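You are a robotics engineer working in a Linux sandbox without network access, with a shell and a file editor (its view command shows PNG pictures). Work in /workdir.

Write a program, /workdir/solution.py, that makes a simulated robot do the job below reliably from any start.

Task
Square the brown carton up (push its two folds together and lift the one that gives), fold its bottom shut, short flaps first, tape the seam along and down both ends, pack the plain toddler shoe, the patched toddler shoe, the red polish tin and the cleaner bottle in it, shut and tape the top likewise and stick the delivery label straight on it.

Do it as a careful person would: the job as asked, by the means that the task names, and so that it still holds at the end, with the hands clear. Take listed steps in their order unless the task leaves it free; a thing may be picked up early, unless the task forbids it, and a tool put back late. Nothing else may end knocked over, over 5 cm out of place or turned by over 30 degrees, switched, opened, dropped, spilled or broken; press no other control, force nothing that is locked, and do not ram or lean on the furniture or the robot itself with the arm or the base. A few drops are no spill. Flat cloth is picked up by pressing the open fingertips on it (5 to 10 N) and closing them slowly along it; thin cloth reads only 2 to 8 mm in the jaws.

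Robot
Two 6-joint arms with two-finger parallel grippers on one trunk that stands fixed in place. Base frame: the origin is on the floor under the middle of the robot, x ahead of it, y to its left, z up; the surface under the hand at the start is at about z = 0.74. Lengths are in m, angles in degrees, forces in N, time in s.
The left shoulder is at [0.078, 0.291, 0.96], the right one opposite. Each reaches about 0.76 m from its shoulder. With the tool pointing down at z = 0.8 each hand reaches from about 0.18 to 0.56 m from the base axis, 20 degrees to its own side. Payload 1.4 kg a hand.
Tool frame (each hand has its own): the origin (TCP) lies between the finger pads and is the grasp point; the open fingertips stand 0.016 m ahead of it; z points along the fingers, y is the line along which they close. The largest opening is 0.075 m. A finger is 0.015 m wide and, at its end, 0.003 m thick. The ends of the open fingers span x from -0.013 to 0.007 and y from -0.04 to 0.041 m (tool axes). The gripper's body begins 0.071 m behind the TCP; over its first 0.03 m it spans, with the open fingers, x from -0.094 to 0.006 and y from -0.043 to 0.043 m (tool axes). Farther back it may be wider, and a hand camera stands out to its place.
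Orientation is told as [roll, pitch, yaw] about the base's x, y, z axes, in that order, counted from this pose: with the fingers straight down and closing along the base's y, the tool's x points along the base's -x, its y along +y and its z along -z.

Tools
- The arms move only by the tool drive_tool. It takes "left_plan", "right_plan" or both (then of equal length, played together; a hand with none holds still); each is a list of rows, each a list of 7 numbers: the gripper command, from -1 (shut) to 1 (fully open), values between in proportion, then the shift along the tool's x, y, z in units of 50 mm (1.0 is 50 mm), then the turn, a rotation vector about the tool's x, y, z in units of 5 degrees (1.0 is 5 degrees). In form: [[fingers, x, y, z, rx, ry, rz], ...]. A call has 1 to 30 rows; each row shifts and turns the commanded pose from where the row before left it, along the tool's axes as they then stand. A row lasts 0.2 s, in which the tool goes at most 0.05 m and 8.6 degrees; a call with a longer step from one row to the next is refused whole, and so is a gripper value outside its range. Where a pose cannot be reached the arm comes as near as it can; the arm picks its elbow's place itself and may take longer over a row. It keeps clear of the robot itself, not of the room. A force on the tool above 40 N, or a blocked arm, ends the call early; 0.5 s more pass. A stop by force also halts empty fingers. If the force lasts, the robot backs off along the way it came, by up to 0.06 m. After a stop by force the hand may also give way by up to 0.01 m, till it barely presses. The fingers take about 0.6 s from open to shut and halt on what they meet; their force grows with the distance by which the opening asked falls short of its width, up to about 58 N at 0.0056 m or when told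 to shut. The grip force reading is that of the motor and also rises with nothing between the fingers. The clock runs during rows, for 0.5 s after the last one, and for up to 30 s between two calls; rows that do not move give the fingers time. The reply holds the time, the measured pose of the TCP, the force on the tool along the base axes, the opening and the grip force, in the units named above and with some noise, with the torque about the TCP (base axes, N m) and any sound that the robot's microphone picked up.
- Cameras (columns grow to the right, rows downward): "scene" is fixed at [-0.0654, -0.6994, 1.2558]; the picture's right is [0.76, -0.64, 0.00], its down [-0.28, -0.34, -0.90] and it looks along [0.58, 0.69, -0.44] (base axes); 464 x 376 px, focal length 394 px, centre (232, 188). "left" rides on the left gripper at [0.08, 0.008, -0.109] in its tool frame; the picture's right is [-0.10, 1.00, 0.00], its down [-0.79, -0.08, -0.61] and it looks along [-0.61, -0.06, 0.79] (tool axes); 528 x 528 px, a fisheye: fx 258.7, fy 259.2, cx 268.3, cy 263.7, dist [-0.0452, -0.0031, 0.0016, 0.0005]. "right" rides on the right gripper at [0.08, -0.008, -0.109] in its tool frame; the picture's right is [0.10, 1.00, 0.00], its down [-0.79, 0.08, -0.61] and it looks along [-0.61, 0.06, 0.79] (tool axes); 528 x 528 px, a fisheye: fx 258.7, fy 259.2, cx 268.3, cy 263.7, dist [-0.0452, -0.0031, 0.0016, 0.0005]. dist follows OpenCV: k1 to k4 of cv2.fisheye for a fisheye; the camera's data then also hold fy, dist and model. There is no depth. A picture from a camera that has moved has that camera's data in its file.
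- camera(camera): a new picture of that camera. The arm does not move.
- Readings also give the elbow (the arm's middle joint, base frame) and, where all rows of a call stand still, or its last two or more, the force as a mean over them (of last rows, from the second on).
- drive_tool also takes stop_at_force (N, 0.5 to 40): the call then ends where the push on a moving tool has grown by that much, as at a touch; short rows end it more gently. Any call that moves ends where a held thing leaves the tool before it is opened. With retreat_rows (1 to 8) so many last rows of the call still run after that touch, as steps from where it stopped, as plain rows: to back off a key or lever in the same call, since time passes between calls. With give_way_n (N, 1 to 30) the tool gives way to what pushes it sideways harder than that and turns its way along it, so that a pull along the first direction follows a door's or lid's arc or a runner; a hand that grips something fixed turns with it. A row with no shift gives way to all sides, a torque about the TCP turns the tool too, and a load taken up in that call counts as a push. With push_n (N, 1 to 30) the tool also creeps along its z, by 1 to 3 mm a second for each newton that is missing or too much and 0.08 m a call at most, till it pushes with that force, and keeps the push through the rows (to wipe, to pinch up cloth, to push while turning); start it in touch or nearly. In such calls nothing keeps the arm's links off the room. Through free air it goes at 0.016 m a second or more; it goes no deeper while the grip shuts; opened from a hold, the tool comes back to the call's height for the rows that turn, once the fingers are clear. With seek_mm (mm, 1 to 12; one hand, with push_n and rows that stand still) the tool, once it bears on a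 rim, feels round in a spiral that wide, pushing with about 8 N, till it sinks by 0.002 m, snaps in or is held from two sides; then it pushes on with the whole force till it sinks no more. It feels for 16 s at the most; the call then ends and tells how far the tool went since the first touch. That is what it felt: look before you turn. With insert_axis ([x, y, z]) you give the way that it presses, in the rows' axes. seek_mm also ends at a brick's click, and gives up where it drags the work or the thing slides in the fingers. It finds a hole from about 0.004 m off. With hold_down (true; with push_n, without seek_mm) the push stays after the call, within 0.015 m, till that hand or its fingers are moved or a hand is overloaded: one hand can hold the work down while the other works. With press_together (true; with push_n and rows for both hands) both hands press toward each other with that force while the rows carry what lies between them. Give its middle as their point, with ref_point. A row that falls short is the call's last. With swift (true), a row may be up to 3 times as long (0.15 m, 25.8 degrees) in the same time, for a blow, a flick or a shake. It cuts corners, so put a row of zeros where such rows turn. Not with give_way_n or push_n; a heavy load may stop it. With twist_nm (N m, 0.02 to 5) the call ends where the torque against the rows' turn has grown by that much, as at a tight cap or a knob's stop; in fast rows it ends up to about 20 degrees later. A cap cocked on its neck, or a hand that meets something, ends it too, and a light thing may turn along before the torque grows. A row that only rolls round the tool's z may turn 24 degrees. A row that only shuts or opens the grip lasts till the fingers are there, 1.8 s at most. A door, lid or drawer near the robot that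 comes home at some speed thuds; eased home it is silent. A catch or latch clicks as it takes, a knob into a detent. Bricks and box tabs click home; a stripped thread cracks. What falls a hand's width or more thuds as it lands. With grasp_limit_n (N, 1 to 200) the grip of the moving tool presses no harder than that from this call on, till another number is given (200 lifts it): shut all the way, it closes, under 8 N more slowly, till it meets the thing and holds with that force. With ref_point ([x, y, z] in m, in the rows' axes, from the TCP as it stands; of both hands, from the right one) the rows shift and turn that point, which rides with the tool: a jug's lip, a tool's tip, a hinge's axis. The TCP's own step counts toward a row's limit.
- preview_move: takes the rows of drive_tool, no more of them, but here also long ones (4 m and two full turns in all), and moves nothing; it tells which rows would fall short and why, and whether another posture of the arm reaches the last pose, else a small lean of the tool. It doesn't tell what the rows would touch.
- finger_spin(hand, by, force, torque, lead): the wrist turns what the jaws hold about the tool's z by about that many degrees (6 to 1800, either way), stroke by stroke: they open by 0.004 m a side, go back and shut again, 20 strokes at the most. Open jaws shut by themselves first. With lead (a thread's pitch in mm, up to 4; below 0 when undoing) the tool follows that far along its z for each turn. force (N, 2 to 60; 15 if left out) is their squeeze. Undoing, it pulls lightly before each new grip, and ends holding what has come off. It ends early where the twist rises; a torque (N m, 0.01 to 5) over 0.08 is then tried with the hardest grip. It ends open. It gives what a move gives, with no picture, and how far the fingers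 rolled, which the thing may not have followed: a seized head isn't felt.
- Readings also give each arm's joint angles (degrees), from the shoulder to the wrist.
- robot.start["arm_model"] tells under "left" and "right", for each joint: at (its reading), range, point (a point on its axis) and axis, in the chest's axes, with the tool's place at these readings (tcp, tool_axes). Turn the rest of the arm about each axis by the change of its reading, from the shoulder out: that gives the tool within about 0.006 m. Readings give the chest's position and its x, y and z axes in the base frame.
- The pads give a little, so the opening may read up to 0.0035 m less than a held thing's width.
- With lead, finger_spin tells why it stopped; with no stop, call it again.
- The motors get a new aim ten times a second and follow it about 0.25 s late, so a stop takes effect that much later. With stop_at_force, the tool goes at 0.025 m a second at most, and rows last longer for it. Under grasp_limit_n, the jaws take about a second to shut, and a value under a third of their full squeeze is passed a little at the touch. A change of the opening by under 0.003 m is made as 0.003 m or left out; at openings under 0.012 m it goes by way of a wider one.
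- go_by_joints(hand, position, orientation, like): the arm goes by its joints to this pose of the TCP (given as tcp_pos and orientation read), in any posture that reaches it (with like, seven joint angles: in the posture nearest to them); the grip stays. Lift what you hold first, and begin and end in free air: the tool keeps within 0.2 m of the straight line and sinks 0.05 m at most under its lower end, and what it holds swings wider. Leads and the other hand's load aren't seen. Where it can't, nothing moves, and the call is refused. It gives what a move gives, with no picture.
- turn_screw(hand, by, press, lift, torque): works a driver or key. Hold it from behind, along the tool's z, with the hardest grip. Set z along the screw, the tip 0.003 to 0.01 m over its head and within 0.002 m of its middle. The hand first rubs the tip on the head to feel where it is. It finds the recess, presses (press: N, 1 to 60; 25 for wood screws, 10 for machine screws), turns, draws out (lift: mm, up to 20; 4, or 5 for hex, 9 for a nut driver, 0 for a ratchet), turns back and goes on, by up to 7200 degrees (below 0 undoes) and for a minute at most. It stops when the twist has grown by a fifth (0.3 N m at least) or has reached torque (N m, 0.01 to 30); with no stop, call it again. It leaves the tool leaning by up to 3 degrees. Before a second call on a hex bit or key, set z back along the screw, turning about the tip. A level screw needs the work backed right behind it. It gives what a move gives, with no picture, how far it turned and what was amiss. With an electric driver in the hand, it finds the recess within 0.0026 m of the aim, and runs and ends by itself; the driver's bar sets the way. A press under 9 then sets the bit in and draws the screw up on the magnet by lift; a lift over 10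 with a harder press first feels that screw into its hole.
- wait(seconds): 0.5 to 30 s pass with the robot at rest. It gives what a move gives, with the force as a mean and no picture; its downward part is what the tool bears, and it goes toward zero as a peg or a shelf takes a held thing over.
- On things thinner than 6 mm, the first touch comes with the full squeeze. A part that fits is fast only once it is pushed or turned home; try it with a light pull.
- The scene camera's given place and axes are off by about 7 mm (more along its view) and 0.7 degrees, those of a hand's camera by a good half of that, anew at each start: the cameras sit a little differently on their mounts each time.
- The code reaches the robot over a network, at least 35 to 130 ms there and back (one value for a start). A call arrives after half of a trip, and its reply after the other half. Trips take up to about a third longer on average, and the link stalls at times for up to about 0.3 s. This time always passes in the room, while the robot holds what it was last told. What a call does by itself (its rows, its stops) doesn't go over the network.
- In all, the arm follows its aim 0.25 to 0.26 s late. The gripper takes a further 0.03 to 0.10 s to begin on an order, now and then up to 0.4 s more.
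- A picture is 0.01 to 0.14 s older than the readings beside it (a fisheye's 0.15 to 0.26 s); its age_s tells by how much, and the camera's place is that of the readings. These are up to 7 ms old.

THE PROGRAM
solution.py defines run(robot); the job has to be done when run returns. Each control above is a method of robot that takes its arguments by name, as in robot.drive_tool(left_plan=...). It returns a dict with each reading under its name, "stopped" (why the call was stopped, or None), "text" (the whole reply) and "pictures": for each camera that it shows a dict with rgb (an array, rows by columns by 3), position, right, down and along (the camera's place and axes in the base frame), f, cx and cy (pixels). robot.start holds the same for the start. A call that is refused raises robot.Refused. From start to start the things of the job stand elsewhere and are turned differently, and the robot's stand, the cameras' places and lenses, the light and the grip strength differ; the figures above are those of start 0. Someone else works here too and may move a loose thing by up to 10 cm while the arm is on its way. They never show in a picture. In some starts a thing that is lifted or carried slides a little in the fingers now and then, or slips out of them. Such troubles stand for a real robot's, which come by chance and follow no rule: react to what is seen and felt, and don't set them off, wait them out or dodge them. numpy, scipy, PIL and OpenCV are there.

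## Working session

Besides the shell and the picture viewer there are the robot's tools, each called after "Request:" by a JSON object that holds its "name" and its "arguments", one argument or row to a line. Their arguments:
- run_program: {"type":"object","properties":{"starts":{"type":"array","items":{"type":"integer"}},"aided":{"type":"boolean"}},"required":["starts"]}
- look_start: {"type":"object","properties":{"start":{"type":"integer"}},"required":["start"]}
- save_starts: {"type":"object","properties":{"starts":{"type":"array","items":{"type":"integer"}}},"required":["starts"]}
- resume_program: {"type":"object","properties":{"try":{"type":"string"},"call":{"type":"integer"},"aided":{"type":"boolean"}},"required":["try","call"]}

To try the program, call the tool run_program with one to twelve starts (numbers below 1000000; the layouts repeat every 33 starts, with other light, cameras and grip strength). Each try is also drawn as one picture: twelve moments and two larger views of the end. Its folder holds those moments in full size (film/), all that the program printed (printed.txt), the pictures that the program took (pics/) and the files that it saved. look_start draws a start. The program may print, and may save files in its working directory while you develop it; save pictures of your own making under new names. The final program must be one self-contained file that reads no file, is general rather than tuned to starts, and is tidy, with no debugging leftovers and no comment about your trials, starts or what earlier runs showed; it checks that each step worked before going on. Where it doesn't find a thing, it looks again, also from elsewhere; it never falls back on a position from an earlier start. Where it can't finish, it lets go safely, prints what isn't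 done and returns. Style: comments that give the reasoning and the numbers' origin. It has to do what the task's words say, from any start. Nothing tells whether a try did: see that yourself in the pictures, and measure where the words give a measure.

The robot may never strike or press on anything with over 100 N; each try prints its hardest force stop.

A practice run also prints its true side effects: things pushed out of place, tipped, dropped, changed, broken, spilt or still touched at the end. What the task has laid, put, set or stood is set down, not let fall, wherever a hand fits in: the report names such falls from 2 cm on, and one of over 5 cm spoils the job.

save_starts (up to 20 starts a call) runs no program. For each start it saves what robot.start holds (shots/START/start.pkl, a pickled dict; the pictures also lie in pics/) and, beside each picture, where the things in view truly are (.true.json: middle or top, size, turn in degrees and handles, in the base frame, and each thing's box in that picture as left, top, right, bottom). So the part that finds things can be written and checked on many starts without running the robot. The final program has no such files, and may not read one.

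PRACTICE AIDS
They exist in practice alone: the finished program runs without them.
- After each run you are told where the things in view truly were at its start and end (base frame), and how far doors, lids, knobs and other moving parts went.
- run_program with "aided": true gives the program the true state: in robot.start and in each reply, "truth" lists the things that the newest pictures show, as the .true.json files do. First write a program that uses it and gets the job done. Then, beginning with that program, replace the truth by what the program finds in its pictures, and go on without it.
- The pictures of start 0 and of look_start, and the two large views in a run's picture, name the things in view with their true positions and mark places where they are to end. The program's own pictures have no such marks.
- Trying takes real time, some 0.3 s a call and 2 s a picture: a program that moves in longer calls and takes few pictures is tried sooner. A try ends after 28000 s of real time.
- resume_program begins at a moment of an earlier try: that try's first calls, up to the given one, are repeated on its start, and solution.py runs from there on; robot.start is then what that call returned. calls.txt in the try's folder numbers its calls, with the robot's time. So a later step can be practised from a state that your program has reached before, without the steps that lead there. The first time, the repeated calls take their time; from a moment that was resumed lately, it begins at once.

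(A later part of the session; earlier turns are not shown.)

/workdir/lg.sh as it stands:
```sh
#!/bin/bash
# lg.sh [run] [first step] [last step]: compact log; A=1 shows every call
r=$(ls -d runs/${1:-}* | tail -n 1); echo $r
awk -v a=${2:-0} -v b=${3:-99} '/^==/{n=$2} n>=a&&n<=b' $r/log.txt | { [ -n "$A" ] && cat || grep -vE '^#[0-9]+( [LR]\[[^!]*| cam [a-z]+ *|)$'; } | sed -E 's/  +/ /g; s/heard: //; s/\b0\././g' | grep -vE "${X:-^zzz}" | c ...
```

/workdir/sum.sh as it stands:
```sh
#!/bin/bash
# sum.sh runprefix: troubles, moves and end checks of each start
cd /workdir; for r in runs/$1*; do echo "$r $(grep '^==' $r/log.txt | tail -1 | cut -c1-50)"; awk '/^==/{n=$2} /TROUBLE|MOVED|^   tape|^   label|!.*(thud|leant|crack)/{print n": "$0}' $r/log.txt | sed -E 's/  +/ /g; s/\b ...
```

```bash
cd /workdir; ./sum.sh 106; grep -E "gun in hand|see label|seen" runs/106_start26/log.txt; W=150 ./lg.sh 106 20 20 | grep -v '^#' | head -48
```

```text
runs/106_start26 == 24 take the hands away  call 887 t1511 cpu48
9: tape 4 11 {'rip': 17, 'snap': 1} True
12: MOVED plain toddler shoe [76. 22. .] tilt 0
12: MOVED plain toddler shoe [18. 6. .] tilt 0
14: TROUBLE a move was stopped: stopped in row 1 (left hand): the held thing left the tool | _play < move < travel < set_down < carry < pack
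20: tape 3 8 {'rip': 11, 'snap': 1} False
20: TROUBLE the strip of tape is not whole | tape
20: tape 4 11 {'rip': 17, 'snap': 1} True
22: label label [-2. 3. -1.] turn 1 tilt 0
   gun in hand [-0.0005  2.    ] q0.91
   seen plain shoe q0.59
   seen patched shoe q0.49
   seen tin q0.68
   seen bottle q0.91
   gun in hand [0.002 6.   ] q0.92
   gun in hand [0.  2.5] q0.90
   see label [-0.003  0.002 -1.   ] q0.71
   see label [-0.003  0.001  0.5  ] q0.75
runs/106_start26
== 20 tape the top call 653 t1080 cpu41
 search gun .320 -.703 25 off -2 1 0 q0.74
 search gun .322 -.703 25 off 0 1 0 q0.85
 gun in hand [.002 6. ] q0.92
 R [-132, -50] (102, 2.5) -> [-133, -1, -51] {}
 R [-133, -50] (102, 7) -> [-129, 0, -50] {'rip': 1}
 R [-133, -24] (102, 7, -1) -> [-129, -1, -23] {'rip': 2}
 R [-133, -18] (102, 5.5, -1) -> [-130, -2, -19] {'rip': 2}
 R [-133, -13] (102, 5.5, -1) -> [-130, -2, -13] {'rip': 3}
 R [-133, -8] (102, 5.5, -1) -> [-129, -2, -7] {'rip': 3}
 R [-133, -3] (102, 5.5, -1) -> [-129, -2, -3] {'rip': 3}
 R [-133, 2] (102, 5.5, -1) -> [-124, -4, 7] {'rip': 3}
 R [-133, 7] (102, 5.5, -1) -> [-93, 7, 14] {'rip': 3}
 R [-88, 14] (92, 1, 9) -> [-78, 5, 12] {'rip': 5}
wall [-3, -87, 57] y-179 t90
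 R [86, 12] (48, 1, 8) -> [93, -3, 11] {'rip': 11}
 R [96, 11] (45, 1, 7) -> [100, -4, 11] {'rip': 11}
 R [101, 11] (45, 1, 7) -> [106, -5, 10] {'rip': 11}
 R [106, 11] (45, 1, 7) -> [111, -4, 10] {'rip': 11}
 R [111, 11] (45, 1, 7) -> [115, -5, 10] {'rip': 11}
 R [116, 11] (45, 1, 7) -> [122, -4, 11] {'rip': 11}
 R [121, 11] (45, 1, 7) -> [140, 4, -10] {'rip': 11}
 R [140, -15] (37,) -> [144, -5, -16] {'rip': 11}
 R [140, -15] (36, -2.5) -> [137, -1, -14] {'rip': 11}
 R [137, -15] (35, -3) -> [136, -2, -14] {'rip': 11}
 R [136, -15] (35, -7) -> [134, -2, -13] {'rip': 11}
 R [136, -53] (35, -7, 1) -> [134, -3, -51] {'rip': 11, 'snap': 1}
 R [136, -53] (54, -5) -> [136, -6, -48] {'rip': 11, 'snap': 1}
 R [173, -48] (50,) -> [175, -6, -48] {'rip': 11, 'snap': 1}
 tape 3 8 {'rip': 11, 'snap': 1} False wall [-2, -87, 57] y-179 t90
TROUBLE the strip of tape is not whole | tape
 carton .424 -.110 133 off -1 -0 0 shear -2 q1.00
== 20 tape the top call 762 t1257 cpu44
 search gun .325 -.700 25 off -1 3 -1 q0.76
 search gun .325 -.702 25 off -1 1 -1 q0.83
 gun in hand [. 2.5] q0.90
 R [-132, -50] (102, 2.5) -> [-131, 1, -49] {}
 R [-131, -50] (102, 7) -> [-127, 1, -48] {'rip': 1}
 R [-131, -24] (102, 7, -1) -> [-127, 0, -22] {'rip': 2}
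 R [-131, -18] (102, 5.5, -1) -> [-128, -1, -16] {'rip': 3}
 R [-131, -13] (102, 5.5, -1) -> [-128, -1, -12] {'rip': 3}
 R [-131, -8] (102, 5.5, -1) -> [-128, -1, -6] {'rip': 3}
 R [-131, -3] (102, 5.5, -1) -> [-124, -3, 4] {'rip': 4}
 R [-131, 2] (102, 5.5, -1) -> [-89, 8, 12] {'rip': 4}
 R [-86, 12] (92, 1, 9) -> [-74, 5, 9] {'rip': 6}
wall [-1, -86, 57] y-180 t90
 R [88, 9] (48, 1, 8) -> [93, -4, 9] {'rip': 14}
```

View /workdir/runs/106_start26/film.png

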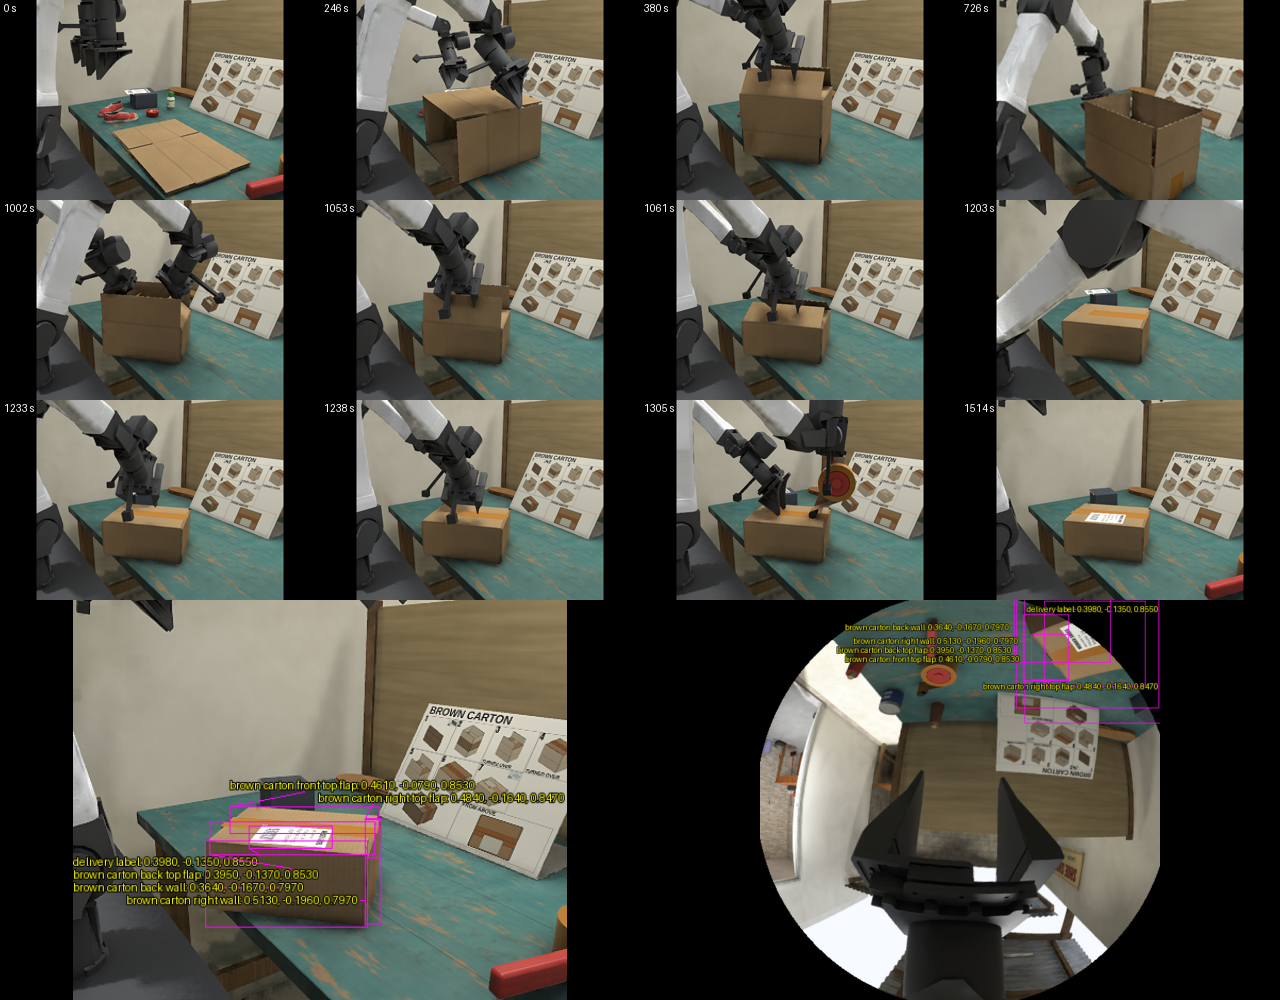

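Request:
{"name": "run_program", "arguments": {
  "starts": [27,28,29,30,31,32,24,9,21,3],
  "aided": true
}}

```text
start 27: the program ran to its end; ended at 1294 s after 735 calls; force stops 0; side effects: none; picture: runs/107_start27/film.png
truly, at the start (base frame, m): plain toddler shoe middle [0.423, 0.311, 0.761], turned -2.0 degrees; brown carton inside top [0.41, -0.055, 0.828], turned -87.0 degrees; patched toddler shoe middle [0.461, 0.158, 0.761], turned 94.0 degrees; red polish tin middle [0.656, 0.138, 0.752], turned 145.0 degrees; cleaner bottle middle [0.71, 0.018, 0.784], turned -1.0 degrees; delivery label middle [0.56, 0.287, 0.815], turned -57.0 degrees; brown carton front bottom flap middle [0.361, -0.057, 0.742], turned to 0.0 degrees (shut 90.0, open 0.0); brown carton left bottom flap middle [0.363, -0.022, 0.749], turned to 0.0 degrees (shut 90.0, open 0.0); brown carton back bottom flap middle [0.37, -0.227, 0.752], turned to 0.0 degrees (shut 90.0, open 0.0); brown carton right bottom flap middle [0.375, -0.262, 0.745], turned to -0.0 degrees (shut 90.0, open 0.0); brown carton left wall middle [0.458, -0.017, 0.749], turned to 2.0 degrees (shut 90.0, open 0.0); brown carton back wall middle [0.468, -0.222, 0.752], turned to 178.0 degrees (shut 90.0, open 0.0); brown carton right wall middle [0.47, -0.257, 0.745], turned to 2.0 degrees (shut 90.0, open 0.0); brown carton left top flap middle [0.553, -0.012, 0.749], turned to 0.0 degrees (shut 90.0, open 0.0); label feeder middle [0.582, 0.301, 0.777], turned -57.0 degrees; brown carton front top flap middle [0.558, -0.047, 0.742], turned to 0.0 degrees (shut 90.0, open 0.0)
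truly, at the end (base frame, m): brown carton middle [0.489, -0.056, 0.797], turned -49.0 degrees; delivery label middle [0.375, -0.124, 0.855], turned -136.0 degrees; brown carton back top flap middle [0.386, -0.136, 0.853], turned to 90.2 degrees (shut 90.0, open 0.0); brown carton right top flap middle [0.474, -0.169, 0.848], turned to 91.0 degrees (shut 90.0, open 0.0); brown carton back wall middle [0.354, -0.165, 0.797], turned to 87.9 degrees (shut 90.0, open 0.0); brown carton right wall middle [0.501, -0.203, 0.797], turned to 92.1 degrees (shut 90.0, open 0.0); brown carton front top flap middle [0.456, -0.084, 0.853], turned to 90.3 degrees (shut 90.0, open 0.0); brown carton left top flap middle [0.368, -0.052, 0.849], turned to 90.0 degrees (shut 90.0, open 0.0)
truly, parts that move: brown carton front bottom flap turns from 90 (shut) to 0 (open) degrees: 0 at the start, -2.1 to 90.3 on the way, 90 at the end; brown carton left bottom flap turns from 90 (shut) to 0 (open) degrees: 0 at the start, 0 to 153 on the way, 89.7 at the end; brown carton back bottom flap turns from 90 (shut) to 0 (open) degrees: 0 at the start, -10.3 to 90.4 on the way, 90 at the end; brown carton right bottom flap turns from 90 (shut) to 0 (open) degrees: -0 at the start, -0 to 148.7 on the way, 89.8 at the end; brown carton left wall turns from 90 (shut) to 0 (open) degrees: 2 at the start, 2 to 135 on the way, 92.1 at the end; brown carton back wall turns from 90 (shut) to 0 (open) degrees: 178 at the start, 45 to 178 on the way, 87.9 at the end; brown carton right wall turns from 90 (shut) to 0 (open) degrees: 2 at the start, 2 to 135 on the way, 92.1 at the end; brown carton left top flap turns from 90 (shut) to 0 (open) degrees: 0 at the start, -0.1 to 146.4 on the way, 90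 at the end

start 28: the program ran to its end; ended at 1330 s after 766 calls; force stops 0; side effects: none; picture: runs/107_start28/film.png
truly, at the start (base frame, m): plain toddler shoe middle [0.364, 0.226, 0.761], turned -142.0 degrees; brown carton inside top [0.433, -0.147, 0.828], turned -95.0 degrees; patched toddler shoe middle [0.35, 0.074, 0.761], turned 74.0 degrees; red polish tin middle [0.509, 0.031, 0.752], turned 54.0 degrees; cleaner bottle middle [0.616, 0.0, 0.784], turned -15.0 degrees; delivery label middle [0.565, 0.185, 0.815], turned -90.0 degrees; brown carton left bottom flap middle [0.391, -0.107, 0.749], turned to 0.0 degrees (shut 90.0, open 0.0); brown carton front bottom flap middle [0.384, -0.142, 0.742], turned to 0.0 degrees (shut 90.0, open 0.0); brown carton back bottom flap middle [0.369, -0.311, 0.752], turned to 0.0 degrees (shut 90.0, open 0.0); brown carton left wall middle [0.486, -0.116, 0.749], turned to 2.0 degrees (shut 90.0, open 0.0); brown carton right bottom flap middle [0.369, -0.347, 0.745], turned to -0.0 degrees (shut 90.0, open 0.0); brown carton back wall middle [0.467, -0.32, 0.752], turned to 178.0 degrees (shut 90.0, open 0.0); brown carton right wall middle [0.464, -0.356, 0.745], turned to 2.0 degrees (shut 90.0, open 0.0); label feeder middle [0.591, 0.185, 0.777], turned -90.0 degrees; brown carton left top flap middle [0.58, -0.125, 0.749], turned to 0.0 degrees (shut 90.0, open 0.0); brown carton front top flap middle [0.581, -0.16, 0.742], turned to 0.0 degrees (shut 90.0, open 0.0)
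truly, at the end (base frame, m): brown carton middle [0.491, -0.056, 0.797], turned -49.0 degrees; delivery label middle [0.39, -0.136, 0.855], turned -141.0 degrees; brown carton back top flap middle [0.389, -0.137, 0.853], turned to 90.2 degrees (shut 90.0, open 0.0); brown carton right top flap middle [0.477, -0.169, 0.847], turned to 93.2 degrees (shut 90.0, open 0.0); brown carton back wall middle [0.356, -0.165, 0.797], turned to 87.9 degrees (shut 90.0, open 0.0); brown carton front top flap middle [0.459, -0.084, 0.853], turned to 90.3 degrees (shut 90.0, open 0.0); brown carton right wall middle [0.503, -0.203, 0.797], turned to 92.1 degrees (shut 90.0, open 0.0); brown carton left top flap middle [0.371, -0.052, 0.849], turned to 90.0 degrees (shut 90.0, open 0.0)
truly, parts that move: brown carton left bottom flap turns from 90 (shut) to 0 (open) degrees: 0 at the start, 0 to 154.7 on the way, 90 at the end; brown carton front bottom flap turns from 90 (shut) to 0 (open) degrees: 0 at the start, -2.4 to 90.3 on the way, 90.2 at the end; brown carton back bottom flap turns from 90 (shut) to 0 (open) degrees: 0 at the start, -10.3 to 90.4 on the way, 90 at the end; brown carton left wall turns from 90 (shut) to 0 (open) degrees: 2 at the start, 2 to 135 on the way, 92.1 at the end; brown carton right bottom flap turns from 90 (shut) to 0 (open) degrees: -0 at the start, -0 to 148.2 on the way, 89.7 at the end; brown carton back wall turns from 90 (shut) to 0 (open) degrees: 178 at the start, 45 to 178 on the way, 87.9 at the end; brown carton right wall turns from 90 (shut) to 0 (open) degrees: 2 at the start, 2 to 135 on the way, 92.1 at the end; brown carton left top flap turns from 90 (shut) to 0 (open) degrees: 0 at the start, 0 to 146 on the way, 90 at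 the end
Trying to pack the tin: a move was stopped: stopped in row 6 (right hand): the held thing left the tool; the commanded pose is now the measured one

start 29: the program ran to its end; ended at 1396 s after 762 calls; force stops 0; side effects: none; picture: runs/107_start29/film.png
truly, at the start (base frame, m): brown carton middle [0.483, -0.136, 0.742], turned -74.0 degrees; plain toddler shoe middle [0.384, 0.288, 0.761], turned 82.0 degrees; brown carton inside top [0.435, -0.15, 0.828], turned -74.0 degrees; patched toddler shoe middle [0.37, 0.109, 0.761], turned -95.0 degrees; red polish tin middle [0.512, 0.077, 0.752], turned -62.0 degrees; cleaner bottle middle [0.688, 0.015, 0.784], turned -162.0 degrees; delivery label middle [0.557, 0.272, 0.815], turned -96.0 degrees; brown carton left bottom flap middle [0.382, -0.128, 0.749], turned to 0.0 degrees (shut 90.0, open 0.0); brown carton front bottom flap middle [0.388, -0.163, 0.742], turned to 0.0 degrees (shut 90.0, open 0.0); brown carton left wall middle [0.473, -0.102, 0.749], turned to 2.0 degrees (shut 90.0, open 0.0); brown carton back bottom flap middle [0.435, -0.326, 0.752], turned to 0.0 degrees (shut 90.0, open 0.0); brown carton right bottom flap middle [0.449, -0.359, 0.745], turned to -0.0 degrees (shut 90.0, open 0.0); label feeder middle [0.583, 0.27, 0.777], turned -96.0 degrees; brown carton back wall middle [0.53, -0.299, 0.752], turned to 178.0 degrees (shut 90.0, open 0.0); brown carton left top flap middle [0.565, -0.076, 0.749], turned to 0.0 degrees (shut 90.0, open 0.0); brown carton front top flap middle [0.578, -0.108, 0.742], turned to 0.0 degrees (shut 90.0, open 0.0)
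truly, at the end (base frame, m): brown carton middle [0.494, -0.053, 0.797], turned -48.0 degrees; delivery label middle [0.392, -0.136, 0.855], turned -137.0 degrees; brown carton back top flap middle [0.393, -0.136, 0.853], turned to 90.2 degrees (shut 90.0, open 0.0); brown carton right top flap middle [0.481, -0.167, 0.848], turned to 92.1 degrees (shut 90.0, open 0.0); brown carton back wall middle [0.361, -0.164, 0.797], turned to 87.9 degrees (shut 90.0, open 0.0); brown carton front top flap middle [0.462, -0.082, 0.853], turned to 90.2 degrees (shut 90.0, open 0.0); brown carton right wall middle [0.509, -0.2, 0.797], turned to 92.1 degrees (shut 90.0, open 0.0)
truly, parts that move: brown carton left bottom flap turns from 90 (shut) to 0 (open) degrees: 0 at the start, 0 to 154.2 on the way, 89.9 at the end; brown carton front bottom flap turns from 90 (shut) to 0 (open) degrees: 0 at the start, -2.2 to 90.3 on the way, 90 at the end; brown carton left wall turns from 90 (shut) to 0 (open) degrees: 2 at the start, 2 to 135 on the way, 92.1 at the end; brown carton back bottom flap turns from 90 (shut) to 0 (open) degrees: 0 at the start, -10.3 to 90.3 on the way, 90 at the end; brown carton right bottom flap turns from 90 (shut) to 0 (open) degrees: -0 at the start, -0 to 145.4 on the way, 89.7 at the end; brown carton back wall turns from 90 (shut) to 0 (open) degrees: 178 at the start, 45 to 178 on the way, 87.9 at the end; brown carton left top flap turns from 90 (shut) to 0 (open) degrees: 0 at the start, 0 to 145.3 on the way, 90 at the end; brown carton front top flap turns from 90 (shut) to 0 (open) degrees: 0 at the start, -9.7 to 90.3 on the way, 90.2 at the end
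Trying to tape the top: the gun has slipped in the fingers

start 30: the program ran to its end; ended at 954 s after 670 calls; force stops 0; side effects: parcel bench red thread was pushed out of place; picture: runs/107_start30/film.png
truly, at the start (base frame, m): brown carton middle [0.49, -0.038, 0.742], turned -74.0 degrees; plain toddler shoe middle [0.471, 0.313, 0.761], turned -102.0 degrees; brown carton inside top [0.442, -0.051, 0.828], turned -74.0 degrees; patched toddler shoe middle [0.467, 0.16, 0.761], turned -98.0 degrees; red polish tin middle [0.675, 0.086, 0.752], turned -117.0 degrees; cleaner bottle middle [0.561, 0.399, 0.784], turned -156.0 degrees; delivery label middle [0.614, 0.29, 0.815], turned -85.0 degrees; brown carton left bottom flap middle [0.389, -0.03, 0.749], turned to 0.0 degrees (shut 90.0, open 0.0); brown carton front bottom flap middle [0.395, -0.065, 0.742], turned to 0.0 degrees (shut 90.0, open 0.0); brown carton left wall middle [0.48, -0.004, 0.749], turned to 2.0 degrees (shut 90.0, open 0.0); brown carton back bottom flap middle [0.442, -0.228, 0.752], turned to 0.0 degrees (shut 90.0, open 0.0); brown carton right bottom flap middle [0.455, -0.261, 0.745], turned to -0.0 degrees (shut 90.0, open 0.0); brown carton back wall middle [0.537, -0.201, 0.752], turned to 178.0 degrees (shut 90.0, open 0.0); brown carton left top flap middle [0.571, 0.022, 0.749], turned to 0.0 degrees (shut 90.0, open 0.0); brown carton right wall middle [0.547, -0.235, 0.745], turned to 2.0 degrees (shut 90.0, open 0.0); brown carton front top flap middle [0.585, -0.01, 0.742], turned to 0.0 degrees (shut 90.0, open 0.0)
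truly, at the end (base frame, m): brown carton middle [0.416, -0.15, 0.881], turned -46.0 degrees; plain toddler shoe middle [0.471, 0.313, 0.761], turned -102.0 degrees; brown carton inside top [0.478, -0.09, 0.931], turned -46.0 degrees; patched toddler shoe middle [0.467, 0.16, 0.761], turned -98.0 degrees; red polish tin middle [0.675, 0.086, 0.752], turned -117.0 degrees; cleaner bottle middle [0.561, 0.399, 0.784], turned -156.0 degrees; delivery label middle [0.614, 0.29, 0.815], turned -85.0 degrees; brown carton front bottom flap middle [0.447, -0.12, 0.937], turned to 90.3 degrees (shut 90.0, open 0.0); brown carton right bottom flap middle [0.53, -0.145, 0.933], turned to 90.4 degrees (shut 90.0, open 0.0); brown carton right wall middle [0.561, -0.175, 0.881], turned to 92.1 degrees (shut 90.0, open 0.0); brown carton back bottom flap middle [0.505, -0.055, 0.937], turned to 90.3 degrees (shut 90.0, open 0.0); brown carton left bottom flap middle [0.422, -0.03, 0.926], turned to 99.0 degrees (shut 90.0, open 0.0); brown carton left wall middle [0.391, 0.0, 0.881], turned to 92.1 degrees (shut 90.0, open 0.0); brown carton front top flap middle [0.416, -0.15, 0.783], turned to 0.8 degrees (shut 90.0, open 0.0)
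truly, parts that move: brown carton left bottom flap turns from 90 (shut) to 0 (open) degrees: 0 at the start, 0 to 162.1 on the way, 99 at the end; brown carton front bottom flap turns from 90 (shut) to 0 (open) degrees: 0 at the start, -4.3 to 90.3 on the way, 90.3 at the end; brown carton left wall turns from 90 (shut) to 0 (open) degrees: 2 at the start, 2 to 135 on the way, 92.1 at the end; brown carton back bottom flap turns from 90 (shut) to 0 (open) degrees: 0 at the start, -9.9 to 90.3 on the way, 90.3 at the end; brown carton right bottom flap turns from 90 (shut) to 0 (open) degrees: -0 at the start, -0 to 141.8 on the way, 90.4 at the end; brown carton back wall turns from 90 (shut) to 0 (open) degrees: 178 at the start, 45 to 178 on the way, 87.9 at the end; brown carton left top flap turns from 90 (shut) to 0 (open) degrees: 0 at the start, 0 to 0 on the way, -0 at the end; brown carton right wall turns from 90 (shut) to 0 (open) degrees: 2 at the start, 2 to 135 on the way, 92.1 at the end
Trying to fold the short bottom flaps: the short flaps jam
Trying to tape the bottom: a move was stopped: stopped in row 3 (right hand): the held thing left the tool; the commanded pose is now the measured one
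Trying to tape the bottom: the gun is not to be seen
Trying to tape the bottom: the gun is not to be seen
Trying to tape the bottom: the gun is not to be seen
Not done: tape the bottom; tip the carton over; stand it upright; pack the plain shoe; pack the patched shoe; pack the tin; pack the bottle; bring the carton between the hands; fold the short top flaps; set it straight again; fold the long top flaps; tape the top; stick the label on; see that the label lies straight
Trying to put the tape gun back: no way is found to carry the gun
Trying to put the tape gun back: no way is found to carry the gun
Trying to put the tape gun back: no way is found to carry the gun
Trying to put the tape gun back: no way is found to carry the gun
Not done: put the tape gun back

start 31: the program ran to its end; ended at 1362 s after 774 calls; force stops 0; side effects: none; picture: runs/107_start31/film.png
truly, at the start (base frame, m): brown carton middle [0.311, -0.137, 0.742], turned -71.0 degrees; plain toddler shoe middle [0.294, 0.234, 0.761], turned 50.0 degrees; brown carton inside top [0.264, -0.153, 0.828], turned -71.0 degrees; patched toddler shoe middle [0.328, 0.074, 0.761], turned -92.0 degrees; red polish tin middle [0.499, -0.016, 0.752], turned 160.0 degrees; cleaner bottle middle [0.596, 0.079, 0.784], turned -68.0 degrees; delivery label middle [0.458, 0.184, 0.815], turned -94.0 degrees; brown carton left wall middle [0.299, -0.104, 0.749], turned to 2.0 degrees (shut 90.0, open 0.0); brown carton left bottom flap middle [0.21, -0.135, 0.749], turned to 0.0 degrees (shut 90.0, open 0.0); brown carton front bottom flap middle [0.218, -0.169, 0.742], turned to 0.0 degrees (shut 90.0, open 0.0); brown carton left top flap middle [0.389, -0.073, 0.749],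 turned to 0.0 degrees (shut 90.0, open 0.0); brown carton front top flap middle [0.404, -0.105, 0.742], turned to 0.0 degrees (shut 90.0, open 0.0); brown carton back wall middle [0.366, -0.298, 0.752], turned to 178.0 degrees (shut 90.0, open 0.0); brown carton back bottom flap middle [0.273, -0.33, 0.752], turned to 0.0 degrees (shut 90.0, open 0.0); brown carton back top flap middle [0.46, -0.265, 0.752], turned to 0.0 degrees (shut 90.0, open 0.0); brown carton right wall middle [0.378, -0.331, 0.745], turned to 2.0 degrees (shut 90.0, open 0.0)
truly, at the end (base frame, m): brown carton middle [0.488, -0.052, 0.797], turned -48.0 degrees; delivery label middle [0.387, -0.131, 0.856], turned -139.0 degrees; brown carton back top flap middle [0.387, -0.135, 0.853], turned to 90.2 degrees (shut 90.0, open 0.0); brown carton right top flap middle [0.475, -0.165, 0.847], turned to 92.8 degrees (shut 90.0, open 0.0); brown carton back wall middle [0.355, -0.164, 0.797], turned to 87.9 degrees (shut 90.0, open 0.0); brown carton right wall middle [0.503, -0.199, 0.797], turned to 92.1 degrees (shut 90.0, open 0.0); label feeder middle [0.484, 0.182, 0.777], turned -94.0 degrees; brown carton front top flap middle [0.456, -0.081, 0.853], turned to 90.2 degrees (shut 90.0, open 0.0)
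truly, parts that move: brown carton left wall turns from 90 (shut) to 0 (open) degrees: 2 at the start, 2 to 135 on the way, 92.1 at the end; brown carton left bottom flap turns from 90 (shut) to 0 (open) degrees: 0 at the start, 0 to 153.2 on the way, 89.9 at the end; brown carton front bottom flap turns from 90 (shut) to 0 (open) degrees: 0 at the start, -2.6 to 90.3 on the way, 90.1 at the end; brown carton left top flap turns from 90 (shut) to 0 (open) degrees: 0 at the start, 0 to 144 on the way, 90 at the end; brown carton front top flap turns from 90 (shut) to 0 (open) degrees: 0 at the start, -11.4 to 90.3 on the way, 90.2 at the end; brown carton back wall turns from 90 (shut) to 0 (open) degrees: 178 at the start, 45 to 178 on the way, 87.9 at the end; brown carton back bottom flap turns from 90 (shut) to 0 (open) degrees: 0 at the start, -10.3 to 90.3 on the way, 90 at the end; brown carton back top flap turns from 90 (shut) to 0 (open) degrees: 0 at the start, -10.1 to 90.3 on the way, 90.2 at the end
Trying to put the tape gun aside: a move was stopped: stopped in row 4 (right hand): the held thing left the tool; the commanded pose is now the measured one

start 32: the program ran to its end; ended at 1279 s after 732 calls; force stops 0; side effects: none; picture: runs/107_start32/film.png
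truly, at the start (base frame, m): plain toddler shoe middle [0.311, 0.214, 0.761], turned -81.0 degrees; brown carton inside top [0.428, -0.154, 0.828], turned -93.0 degrees; patched toddler shoe middle [0.344, 0.099, 0.761], turned -91.0 degrees; red polish tin middle [0.515, 0.06, 0.752], turned -110.0 degrees; cleaner bottle middle [0.615, 0.015, 0.784], turned -71.0 degrees; delivery label middle [0.524, 0.23, 0.815], turned -57.0 degrees; brown carton left bottom flap middle [0.385, -0.117, 0.749], turned to 0.0 degrees (shut 90.0, open 0.0); brown carton front bottom flap middle [0.379, -0.152, 0.742], turned to 0.0 degrees (shut 90.0, open 0.0); brown carton left wall middle [0.48, -0.122, 0.749], turned to 2.0 degrees (shut 90.0, open 0.0); brown carton back bottom flap middle [0.37, -0.321, 0.752], turned to 0.0 degrees (shut 90.0, open 0.0); brown carton right bottom flap middle [0.372, -0.356, 0.745], turned to -0.0 degrees (shut 90.0, open 0.0); brown carton back wall middle [0.469, -0.326, 0.752], turned to 178.0 degrees (shut 90.0, open 0.0); label feeder middle [0.546, 0.244, 0.777], turned -57.0 degrees; brown carton left top flap middle [0.575, -0.127, 0.749], turned to 0.0 degrees (shut 90.0, open 0.0); brown carton right wall middle [0.467, -0.362, 0.745], turned to 2.0 degrees (shut 90.0, open 0.0)
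truly, at the end (base frame, m): brown carton middle [0.482, -0.047, 0.797], turned -49.0 degrees; delivery label middle [0.381, -0.127, 0.855], turned -140.0 degrees; brown carton back top flap middle [0.38, -0.128, 0.853], turned to 90.2 degrees (shut 90.0, open 0.0); brown carton right top flap middle [0.467, -0.16, 0.848], turned to 92.1 degrees (shut 90.0, open 0.0); brown carton back wall middle [0.347, -0.157, 0.797], turned to 87.9 degrees (shut 90.0, open 0.0); brown carton right wall middle [0.494, -0.194, 0.797], turned to 92.1 degrees (shut 90.0, open 0.0); brown carton front top flap middle [0.45, -0.076, 0.853], turned to 90.2 degrees (shut 90.0, open 0.0); label feeder middle [0.546, 0.244, 0.777], turned -57.0 degrees
truly, parts that move: brown carton left bottom flap turns from 90 (shut) to 0 (open) degrees: 0 at the start, 0 to 153 on the way, 89.9 at the end; brown carton front bottom flap turns from 90 (shut) to 0 (open) degrees: 0 at the start, -1.9 to 90.3 on the way, 90.1 at the end; brown carton left wall turns from 90 (shut) to 0 (open) degrees: 2 at the start, 2 to 135 on the way, 92.1 at the end; brown carton back bottom flap turns from 90 (shut) to 0 (open) degrees: 0 at the start, -10.1 to 90.3 on the way, 90 at the end; brown carton right bottom flap turns from 90 (shut) to 0 (open) degrees: -0 at the start, -0 to 148.3 on the way, 89.7 at the end; brown carton back wall turns from 90 (shut) to 0 (open) degrees: 178 at the start, 45 to 178 on the way, 87.9 at the end; brown carton left top flap turns from 90 (shut) to 0 (open) degrees: 0 at the start, 0 to 144 on the way, 90 at the end; brown carton right wall turns from 90 (shut) to 0 (open) degrees: 2 at the start, 2 to 135 on the way, 92.1 at the end

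start 24: the program ran to its end; ended at 1348 s after 757 calls; force stops 0; side effects: none; picture: runs/107_start24/film.png
truly, at the start (base frame, m): brown carton middle [0.363, -0.149, 0.742], turned -90.0 degrees; plain toddler shoe middle [0.257, 0.205, 0.761], turned -22.0 degrees; brown carton inside top [0.313, -0.149, 0.828], turned -90.0 degrees; patched toddler shoe middle [0.367, 0.192, 0.761], turned 11.0 degrees; red polish tin middle [0.448, 0.038, 0.752], turned 34.0 degrees; cleaner bottle middle [0.606, 0.052, 0.784], turned -81.0 degrees; delivery label middle [0.515, 0.185, 0.815], turned -90.0 degrees; brown carton left bottom flap middle [0.268, -0.114, 0.749], turned to 0.0 degrees (shut 90.0, open 0.0); brown carton front bottom flap middle [0.264, -0.149, 0.742], turned to 0.0 degrees (shut 90.0, open 0.0); brown carton left wall middle [0.363, -0.114, 0.749], turned to 2.0 degrees (shut 90.0, open 0.0); brown carton left top flap middle [0.458, -0.114, 0.749], turned to 0.0 degrees (shut 90.0, open 0.0); brown carton back bottom flap middle [0.264, -0.319, 0.752], turned to 0.0 degrees (shut 90.0, open 0.0); brown carton front top flap middle [0.462, -0.149, 0.742], turned to 0.0 degrees (shut 90.0, open 0.0); brown carton back wall middle [0.363, -0.319, 0.752], turned to 178.0 degrees (shut 90.0, open 0.0); brown carton right bottom flap middle [0.268, -0.354, 0.745], turned to -0.0 degrees (shut 90.0, open 0.0); brown carton right wall middle [0.363, -0.354, 0.745], turned to 2.0 degrees (shut 90.0, open 0.0)
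truly, at the end (base frame, m): brown carton middle [0.489, -0.05, 0.797], turned -48.0 degrees; delivery label middle [0.39, -0.13, 0.855], turned -138.0 degrees; brown carton back top flap middle [0.388, -0.132, 0.853], turned to 90.2 degrees (shut 90.0, open 0.0); brown carton right top flap middle [0.476, -0.163, 0.848], turned to 92.0 degrees (shut 90.0, open 0.0); brown carton back wall middle [0.356, -0.161, 0.797], turned to 87.9 degrees (shut 90.0, open 0.0); brown carton right wall middle [0.504, -0.196, 0.797], turned to 92.1 degrees (shut 90.0, open 0.0); brown carton front top flap middle [0.457, -0.078, 0.853], turned to 90.3 degrees (shut 90.0, open 0.0)
truly, parts that move: brown carton left bottom flap turns from 90 (shut) to 0 (open) degrees: 0 at the start, 0 to 151.5 on the way, 89.9 at the end; brown carton front bottom flap turns from 90 (shut) to 0 (open) degrees: 0 at the start, -2.3 to 90.3 on the way, 90.2 at the end; brown carton left wall turns from 90 (shut) to 0 (open) degrees: 2 at the start, 2 to 135 on the way, 92.1 at the end; brown carton left top flap turns from 90 (shut) to 0 (open) degrees: 0 at the start, 0 to 145.5 on the way, 90 at the end; brown carton back bottom flap turns from 90 (shut) to 0 (open) degrees: 0 at the start, -10 to 90.3 on the way, 90 at the end; brown carton front top flap turns from 90 (shut) to 0 (open) degrees: 0 at the start, -11.2 to 90.3 on the way, 90.3 at the end; brown carton back wall turns from 90 (shut) to 0 (open) degrees: 178 at the start, 45 to 178 on the way, 87.9 at the end; brown carton right bottom flap turns from 90 (shut) to 0 (open) degrees: -0 at the start, -0 to 147.1 on the way, 89.8 at the end

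start 9: the program ran to its end; ended at 1453 s after 858 calls; force stops 0; side effects: none; picture: runs/107_start9/film.png
truly, at the start (base frame, m): brown carton middle [0.437, -0.041, 0.742], turned -88.0 degrees; plain toddler shoe middle [0.451, 0.336, 0.761], turned -3.0 degrees; brown carton inside top [0.388, -0.042, 0.828], turned -88.0 degrees; patched toddler shoe middle [0.395, 0.17, 0.761], turned -102.0 degrees; red polish tin middle [0.725, 0.22, 0.752], turned 131.0 degrees; cleaner bottle middle [0.557, 0.181, 0.784], turned 89.0 degrees; delivery label middle [0.543, 0.321, 0.815], turned -83.0 degrees; brown carton left bottom flap middle [0.341, -0.008, 0.749], turned to 0.0 degrees (shut 90.0, open 0.0); brown carton front bottom flap middle [0.339, -0.044, 0.742], turned to 0.0 degrees (shut 90.0, open 0.0); brown carton left wall middle [0.436, -0.006, 0.749], turned to 2.0 degrees (shut 90.0, open 0.0); brown carton back bottom flap middle [0.343, -0.213, 0.752], turned to 0.0 degrees (shut 90.0, open 0.0); brown carton right bottom flap middle [0.348, -0.248, 0.745], turned to -0.0 degrees (shut 90.0, open 0.0); brown carton back wall middle [0.442, -0.211, 0.752], turned to 178.0 degrees (shut 90.0, open 0.0); brown carton left top flap middle [0.531, -0.003, 0.749], turned to 0.0 degrees (shut 90.0, open 0.0); brown carton right wall middle [0.443, -0.246, 0.745], turned to 2.0 degrees (shut 90.0, open 0.0); brown carton front top flap middle [0.536, -0.038, 0.742], turned to 0.0 degrees (shut 90.0, open 0.0)
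truly, at the end (base frame, m): brown carton middle [0.496, -0.06, 0.797], turned -48.0 degrees; delivery label middle [0.393, -0.141, 0.855], turned -139.0 degrees; brown carton back top flap middle [0.395, -0.142, 0.853], turned to 90.2 degrees (shut 90.0, open 0.0); brown carton right top flap middle [0.483, -0.173, 0.848], turned to 91.5 degrees (shut 90.0, open 0.0); brown carton back wall middle [0.362, -0.171, 0.797], turned to 87.9 degrees (shut 90.0, open 0.0); brown carton front top flap middle [0.464, -0.088, 0.853], turned to 90.2 degrees (shut 90.0, open 0.0); brown carton right wall middle [0.51, -0.206, 0.797], turned to 92.1 degrees (shut 90.0, open 0.0); label feeder middle [0.569, 0.324, 0.777], turned -83.0 degrees
truly, parts that move: brown carton left bottom flap turns from 90 (shut) to 0 (open) degrees: 0 at the start, 0 to 154.1 on the way, 89.9 at the end; brown carton front bottom flap turns from 90 (shut) to 0 (open) degrees: 0 at the start, -2 to 90.3 on the way, 90 at the end; brown carton left wall turns from 90 (shut) to 0 (open) degrees: 2 at the start, 2 to 135 on the way, 92.1 at the end; brown carton back bottom flap turns from 90 (shut) to 0 (open) degrees: 0 at the start, -10.2 to 90.4 on the way, 90 at the end; brown carton right bottom flap turns from 90 (shut) to 0 (open) degrees: -0 at the start, -0 to 145.7 on the way, 89.7 at the end; brown carton back wall turns from 90 (shut) to 0 (open) degrees: 178 at the start, 45 to 178 on the way, 87.9 at the end; brown carton left top flap turns from 90 (shut) to 0 (open) degrees: 0 at the start, 0 to 144.1 on the way, 90 at the end; brown carton right wall turns from 90 (shut) to 0 (open) degrees: 2 at the start, 2 to 135 on the way, 92.1 at the end
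Trying to square the carton up: the fold has not risen with the fingers
Trying to stand it bottom up: a move was stopped: a row fell short
Trying to tape the bottom: the tape does not stick
Trying to pack the patched shoe: the patched shoe is not in the right hand as it should be

start 21: the program ran to its end; ended at 1299 s after 761 calls; force stops 0; side effects: none; picture: runs/107_start21/film.png
truly, at the start (base frame, m): brown carton middle [0.485, -0.061, 0.742], turned -77.0 degrees; plain toddler shoe middle [0.532, 0.259, 0.761], turned 151.0 degrees; brown carton inside top [0.437, -0.072, 0.828], turned -77.0 degrees; patched toddler shoe middle [0.43, 0.127, 0.761], turned -94.0 degrees; red polish tin middle [0.561, 0.135, 0.752], turned -93.0 degrees; cleaner bottle middle [0.704, 0.004, 0.784], turned 91.0 degrees; delivery label middle [0.696, 0.203, 0.815], turned -66.0 degrees; brown carton front bottom flap middle [0.389, -0.084, 0.742], turned to 0.0 degrees (shut 90.0, open 0.0); brown carton left bottom flap middle [0.385, -0.049, 0.749], turned to 0.0 degrees (shut 90.0, open 0.0); brown carton back bottom flap middle [0.429, -0.249, 0.752], turned to 0.0 degrees (shut 90.0, open 0.0); brown carton left wall middle [0.477, -0.026, 0.749], turned to 2.0 degrees (shut 90.0, open 0.0); brown carton right bottom flap middle [0.441, -0.282, 0.745], turned to -0.0 degrees (shut 90.0, open 0.0); brown carton back wall middle [0.525, -0.226, 0.752], turned to 178.0 degrees (shut 90.0, open 0.0); brown carton right wall middle [0.533, -0.26, 0.745], turned to 2.0 degrees (shut 90.0, open 0.0); brown carton left top flap middle [0.569, -0.004, 0.749], turned to 0.0 degrees (shut 90.0, open 0.0); brown carton front top flap middle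 [0.581, -0.038, 0.742], turned to 0.0 degrees (shut 90.0, open 0.0)
truly, at the end (base frame, m): brown carton middle [0.491, -0.055, 0.797], turned -49.0 degrees; brown carton inside top [0.426, -0.112, 0.748], turned -49.0 degrees; delivery label middle [0.389, -0.134, 0.855], turned -140.0 degrees; brown carton back top flap middle [0.389, -0.136, 0.853], turned to 90.2 degrees (shut 90.0, open 0.0); brown carton right top flap middle [0.477, -0.168, 0.848], turned to 91.3 degrees (shut 90.0, open 0.0); brown carton back wall middle [0.356, -0.165, 0.797], turned to 87.9 degrees (shut 90.0, open 0.0); brown carton front top flap middle [0.459, -0.083, 0.853], turned to 90.2 degrees (shut 90.0, open 0.0); brown carton right wall middle [0.504, -0.201, 0.797], turned to 92.1 degrees (shut 90.0, open 0.0)
truly, parts that move: brown carton front bottom flap turns from 90 (shut) to 0 (open) degrees: 0 at the start, -1.8 to 90.3 on the way, 90 at the end; brown carton left bottom flap turns from 90 (shut) to 0 (open) degrees: 0 at the start, 0 to 155.1 on the way, 90 at the end; brown carton back bottom flap turns from 90 (shut) to 0 (open) degrees: 0 at the start, -9.8 to 90.4 on the way, 90 at the end; brown carton left wall turns from 90 (shut) to 0 (open) degrees: 2 at the start, 2 to 135 on the way, 92.1 at the end; brown carton right bottom flap turns from 90 (shut) to 0 (open) degrees: -0 at the start, -0 to 147.2 on the way, 89.8 at the end; brown carton back wall turns from 90 (shut) to 0 (open) degrees: 178 at the start, 45 to 178 on the way, 87.9 at the end; brown carton right wall turns from 90 (shut) to 0 (open) degrees: 2 at the start, 2 to 135 on the way, 92.1 at the end; brown carton left top flap turns from 90 (shut) to 0 (open) degrees: 0 at the start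, 0 to 145.7 on the way, 90 at the end
Trying to stand it bottom up: a move was stopped: a row fell short

start 3: the program ran to its end; ended at 644 s after 434 calls; force stops 3, the hardest at 50 N; side effects: none; picture: runs/107_start3/film.png
truly, at the start (base frame, m): brown carton middle [0.362, -0.032, 0.742], turned -62.0 degrees; plain toddler shoe middle [0.4, 0.362, 0.761], turned 168.0 degrees; brown carton inside top [0.318, -0.054, 0.828], turned -62.0 degrees; patched toddler shoe middle [0.335, 0.174, 0.761], turned -91.0 degrees; red polish tin middle [0.54, 0.156, 0.752], turned -107.0 degrees; cleaner bottle middle [0.636, 0.057, 0.784], turned 96.0 degrees; delivery label middle [0.498, 0.285, 0.815], turned -96.0 degrees; brown carton left bottom flap middle [0.262, -0.044, 0.749], turned to 0.0 degrees (shut 90.0, open 0.0); brown carton front bottom flap middle [0.275, -0.077, 0.742], turned to 0.0 degrees (shut 90.0, open 0.0); brown carton left wall middle [0.346, 0.0, 0.749], turned to 2.0 degrees (shut 90.0, open 0.0); brown carton left top flap middle [0.43, 0.044, 0.749], turned to 0.0 degrees (shut 90.0, open 0.0); brown carton back bottom flap middle [0.353, -0.228, 0.752], turned to 0.0 degrees (shut 90.0, open 0.0); brown carton front top flap middle [0.45, 0.014, 0.742], turned to 0.0 degrees (shut 90.0, open 0.0); brown carton back wall middle [0.441, -0.182, 0.752], turned to 178.0 degrees (shut 90.0, open 0.0); brown carton right bottom flap middle [0.373, -0.257, 0.745], turned to -0.0 degrees (shut 90.0, open 0.0); brown carton right wall middle [0.457, -0.213, 0.745], turned to 2.0 degrees (shut 90.0, open 0.0)
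truly, at the end (base frame, m): brown carton middle [0.37, -0.181, 0.881], turned -48.0 degrees; plain toddler shoe middle [0.4, 0.362, 0.761], turned 168.0 degrees; brown carton inside top [0.435, -0.123, 0.931], turned -48.0 degrees; patched toddler shoe middle [0.335, 0.174, 0.761], turned -91.0 degrees; red polish tin middle [0.54, 0.156, 0.752], turned -107.0 degrees; cleaner bottle middle [0.636, 0.057, 0.784], turned 96.0 degrees; delivery label middle [0.498, 0.285, 0.815], turned -96.0 degrees; brown carton front bottom flap middle [0.396, -0.158, 0.963], turned to 53.4 degrees (shut 90.0, open 0.0); brown carton right bottom flap middle [0.484, -0.18, 0.934], turned to 88.9 degrees (shut 90.0, open 0.0); brown carton right wall middle [0.514, -0.211, 0.881], turned to 92.0 degrees (shut 90.0, open 0.0); brown carton back bottom flap middle [0.47, -0.084, 0.963], turned to 53.4 degrees (shut 90.0, open 0.0); brown carton left bottom flap middle [0.381, -0.061, 0.93], turned to 93.8 degrees (shut 90.0, open 0.0); label feeder middle [0.523, 0.282, 0.777], turned -96.0 degrees; brown carton front top flap middle [0.37, -0.181, 0.783], turned to 0.5 degrees (shut 90.0, open 0.0); brown carton left wall middle [0.352, -0.03, 0.881], turned to 92.0 degrees (shut 90.0, open 0.0); brown carton back wall middle [0.495, -0.061, 0.881], turned to 88.0 degrees (shut 90.0, open 0.0)
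truly, parts that move: brown carton left bottom flap turns from 90 (shut) to 0 (open) degrees: 0 at the start, 0 to 151.9 on the way, 93.8 at the end; brown carton front bottom flap turns from 90 (shut) to 0 (open) degrees: 0 at the start, -2.3 to 90.3 on the way, 53.4 at the end; brown carton left wall turns from 90 (shut) to 0 (open) degrees: 2 at the start, 2 to 135 on the way, 92 at the end; brown carton left top flap turns from 90 (shut) to 0 (open) degrees: 0 at the start, 0 to 0 on the way, 0 at the end; brown carton back bottom flap turns from 90 (shut) to 0 (open) degrees: 0 at the start, -9.9 to 90.3 on the way, 53.4 at the end; brown carton front top flap turns from 90 (shut) to 0 (open) degrees: 0 at the start, -2.3 to 1.8 on the way, 0.5 at the end; brown carton back wall turns from 90 (shut) to 0 (open) degrees: 178 at the start, 45 to 178 on the way, 88 at the end; brown carton right bottom flap turns from 90 (shut) to 0 (open) degrees: -0 at the start, -0 to 145.1 on the way, 88.9 at the end
Trying to tape the bottom: a move was stopped: stopped in row 8 (right hand): the held thing left the tool; the commanded pose is now the measured one
Trying to tape the bottom: a move was stopped: stopped in row 4 (right hand): the force on the tool passed its limit at 42 N (the readings are from after the stop); the commanded pose is now the measured one
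Trying to tape the bottom: a move was stopped: stopped in row 14 (right hand): the force on the tool passed its limit at 40 N (the readings are from after the stop); the commanded pose is now the measured one
Trying to tape the bottom: a move was stopped: stopped in row 4 (right hand): the force on the tool passed its limit at 50 N (the readings are from after the stop); the commanded pose is now the measured one
Not done: tape the bottom; tip the carton over; stand it upright; pack the plain shoe; pack the patched shoe; pack the tin; pack the bottle; bring the carton between the hands; fold the short top flaps; set it straight again; fold the long top flaps; tape the top; stick the label on; see that the label lies straight
Trying to put the tape gun back: no way is found to carry the gun
Trying to put the tape gun back: no way is found to carry the gun
Trying to put the tape gun back: no way is found to carry the gun
Trying to put the tape gun back: no way is found to carry the gun
Not done: put the tape gun back
```

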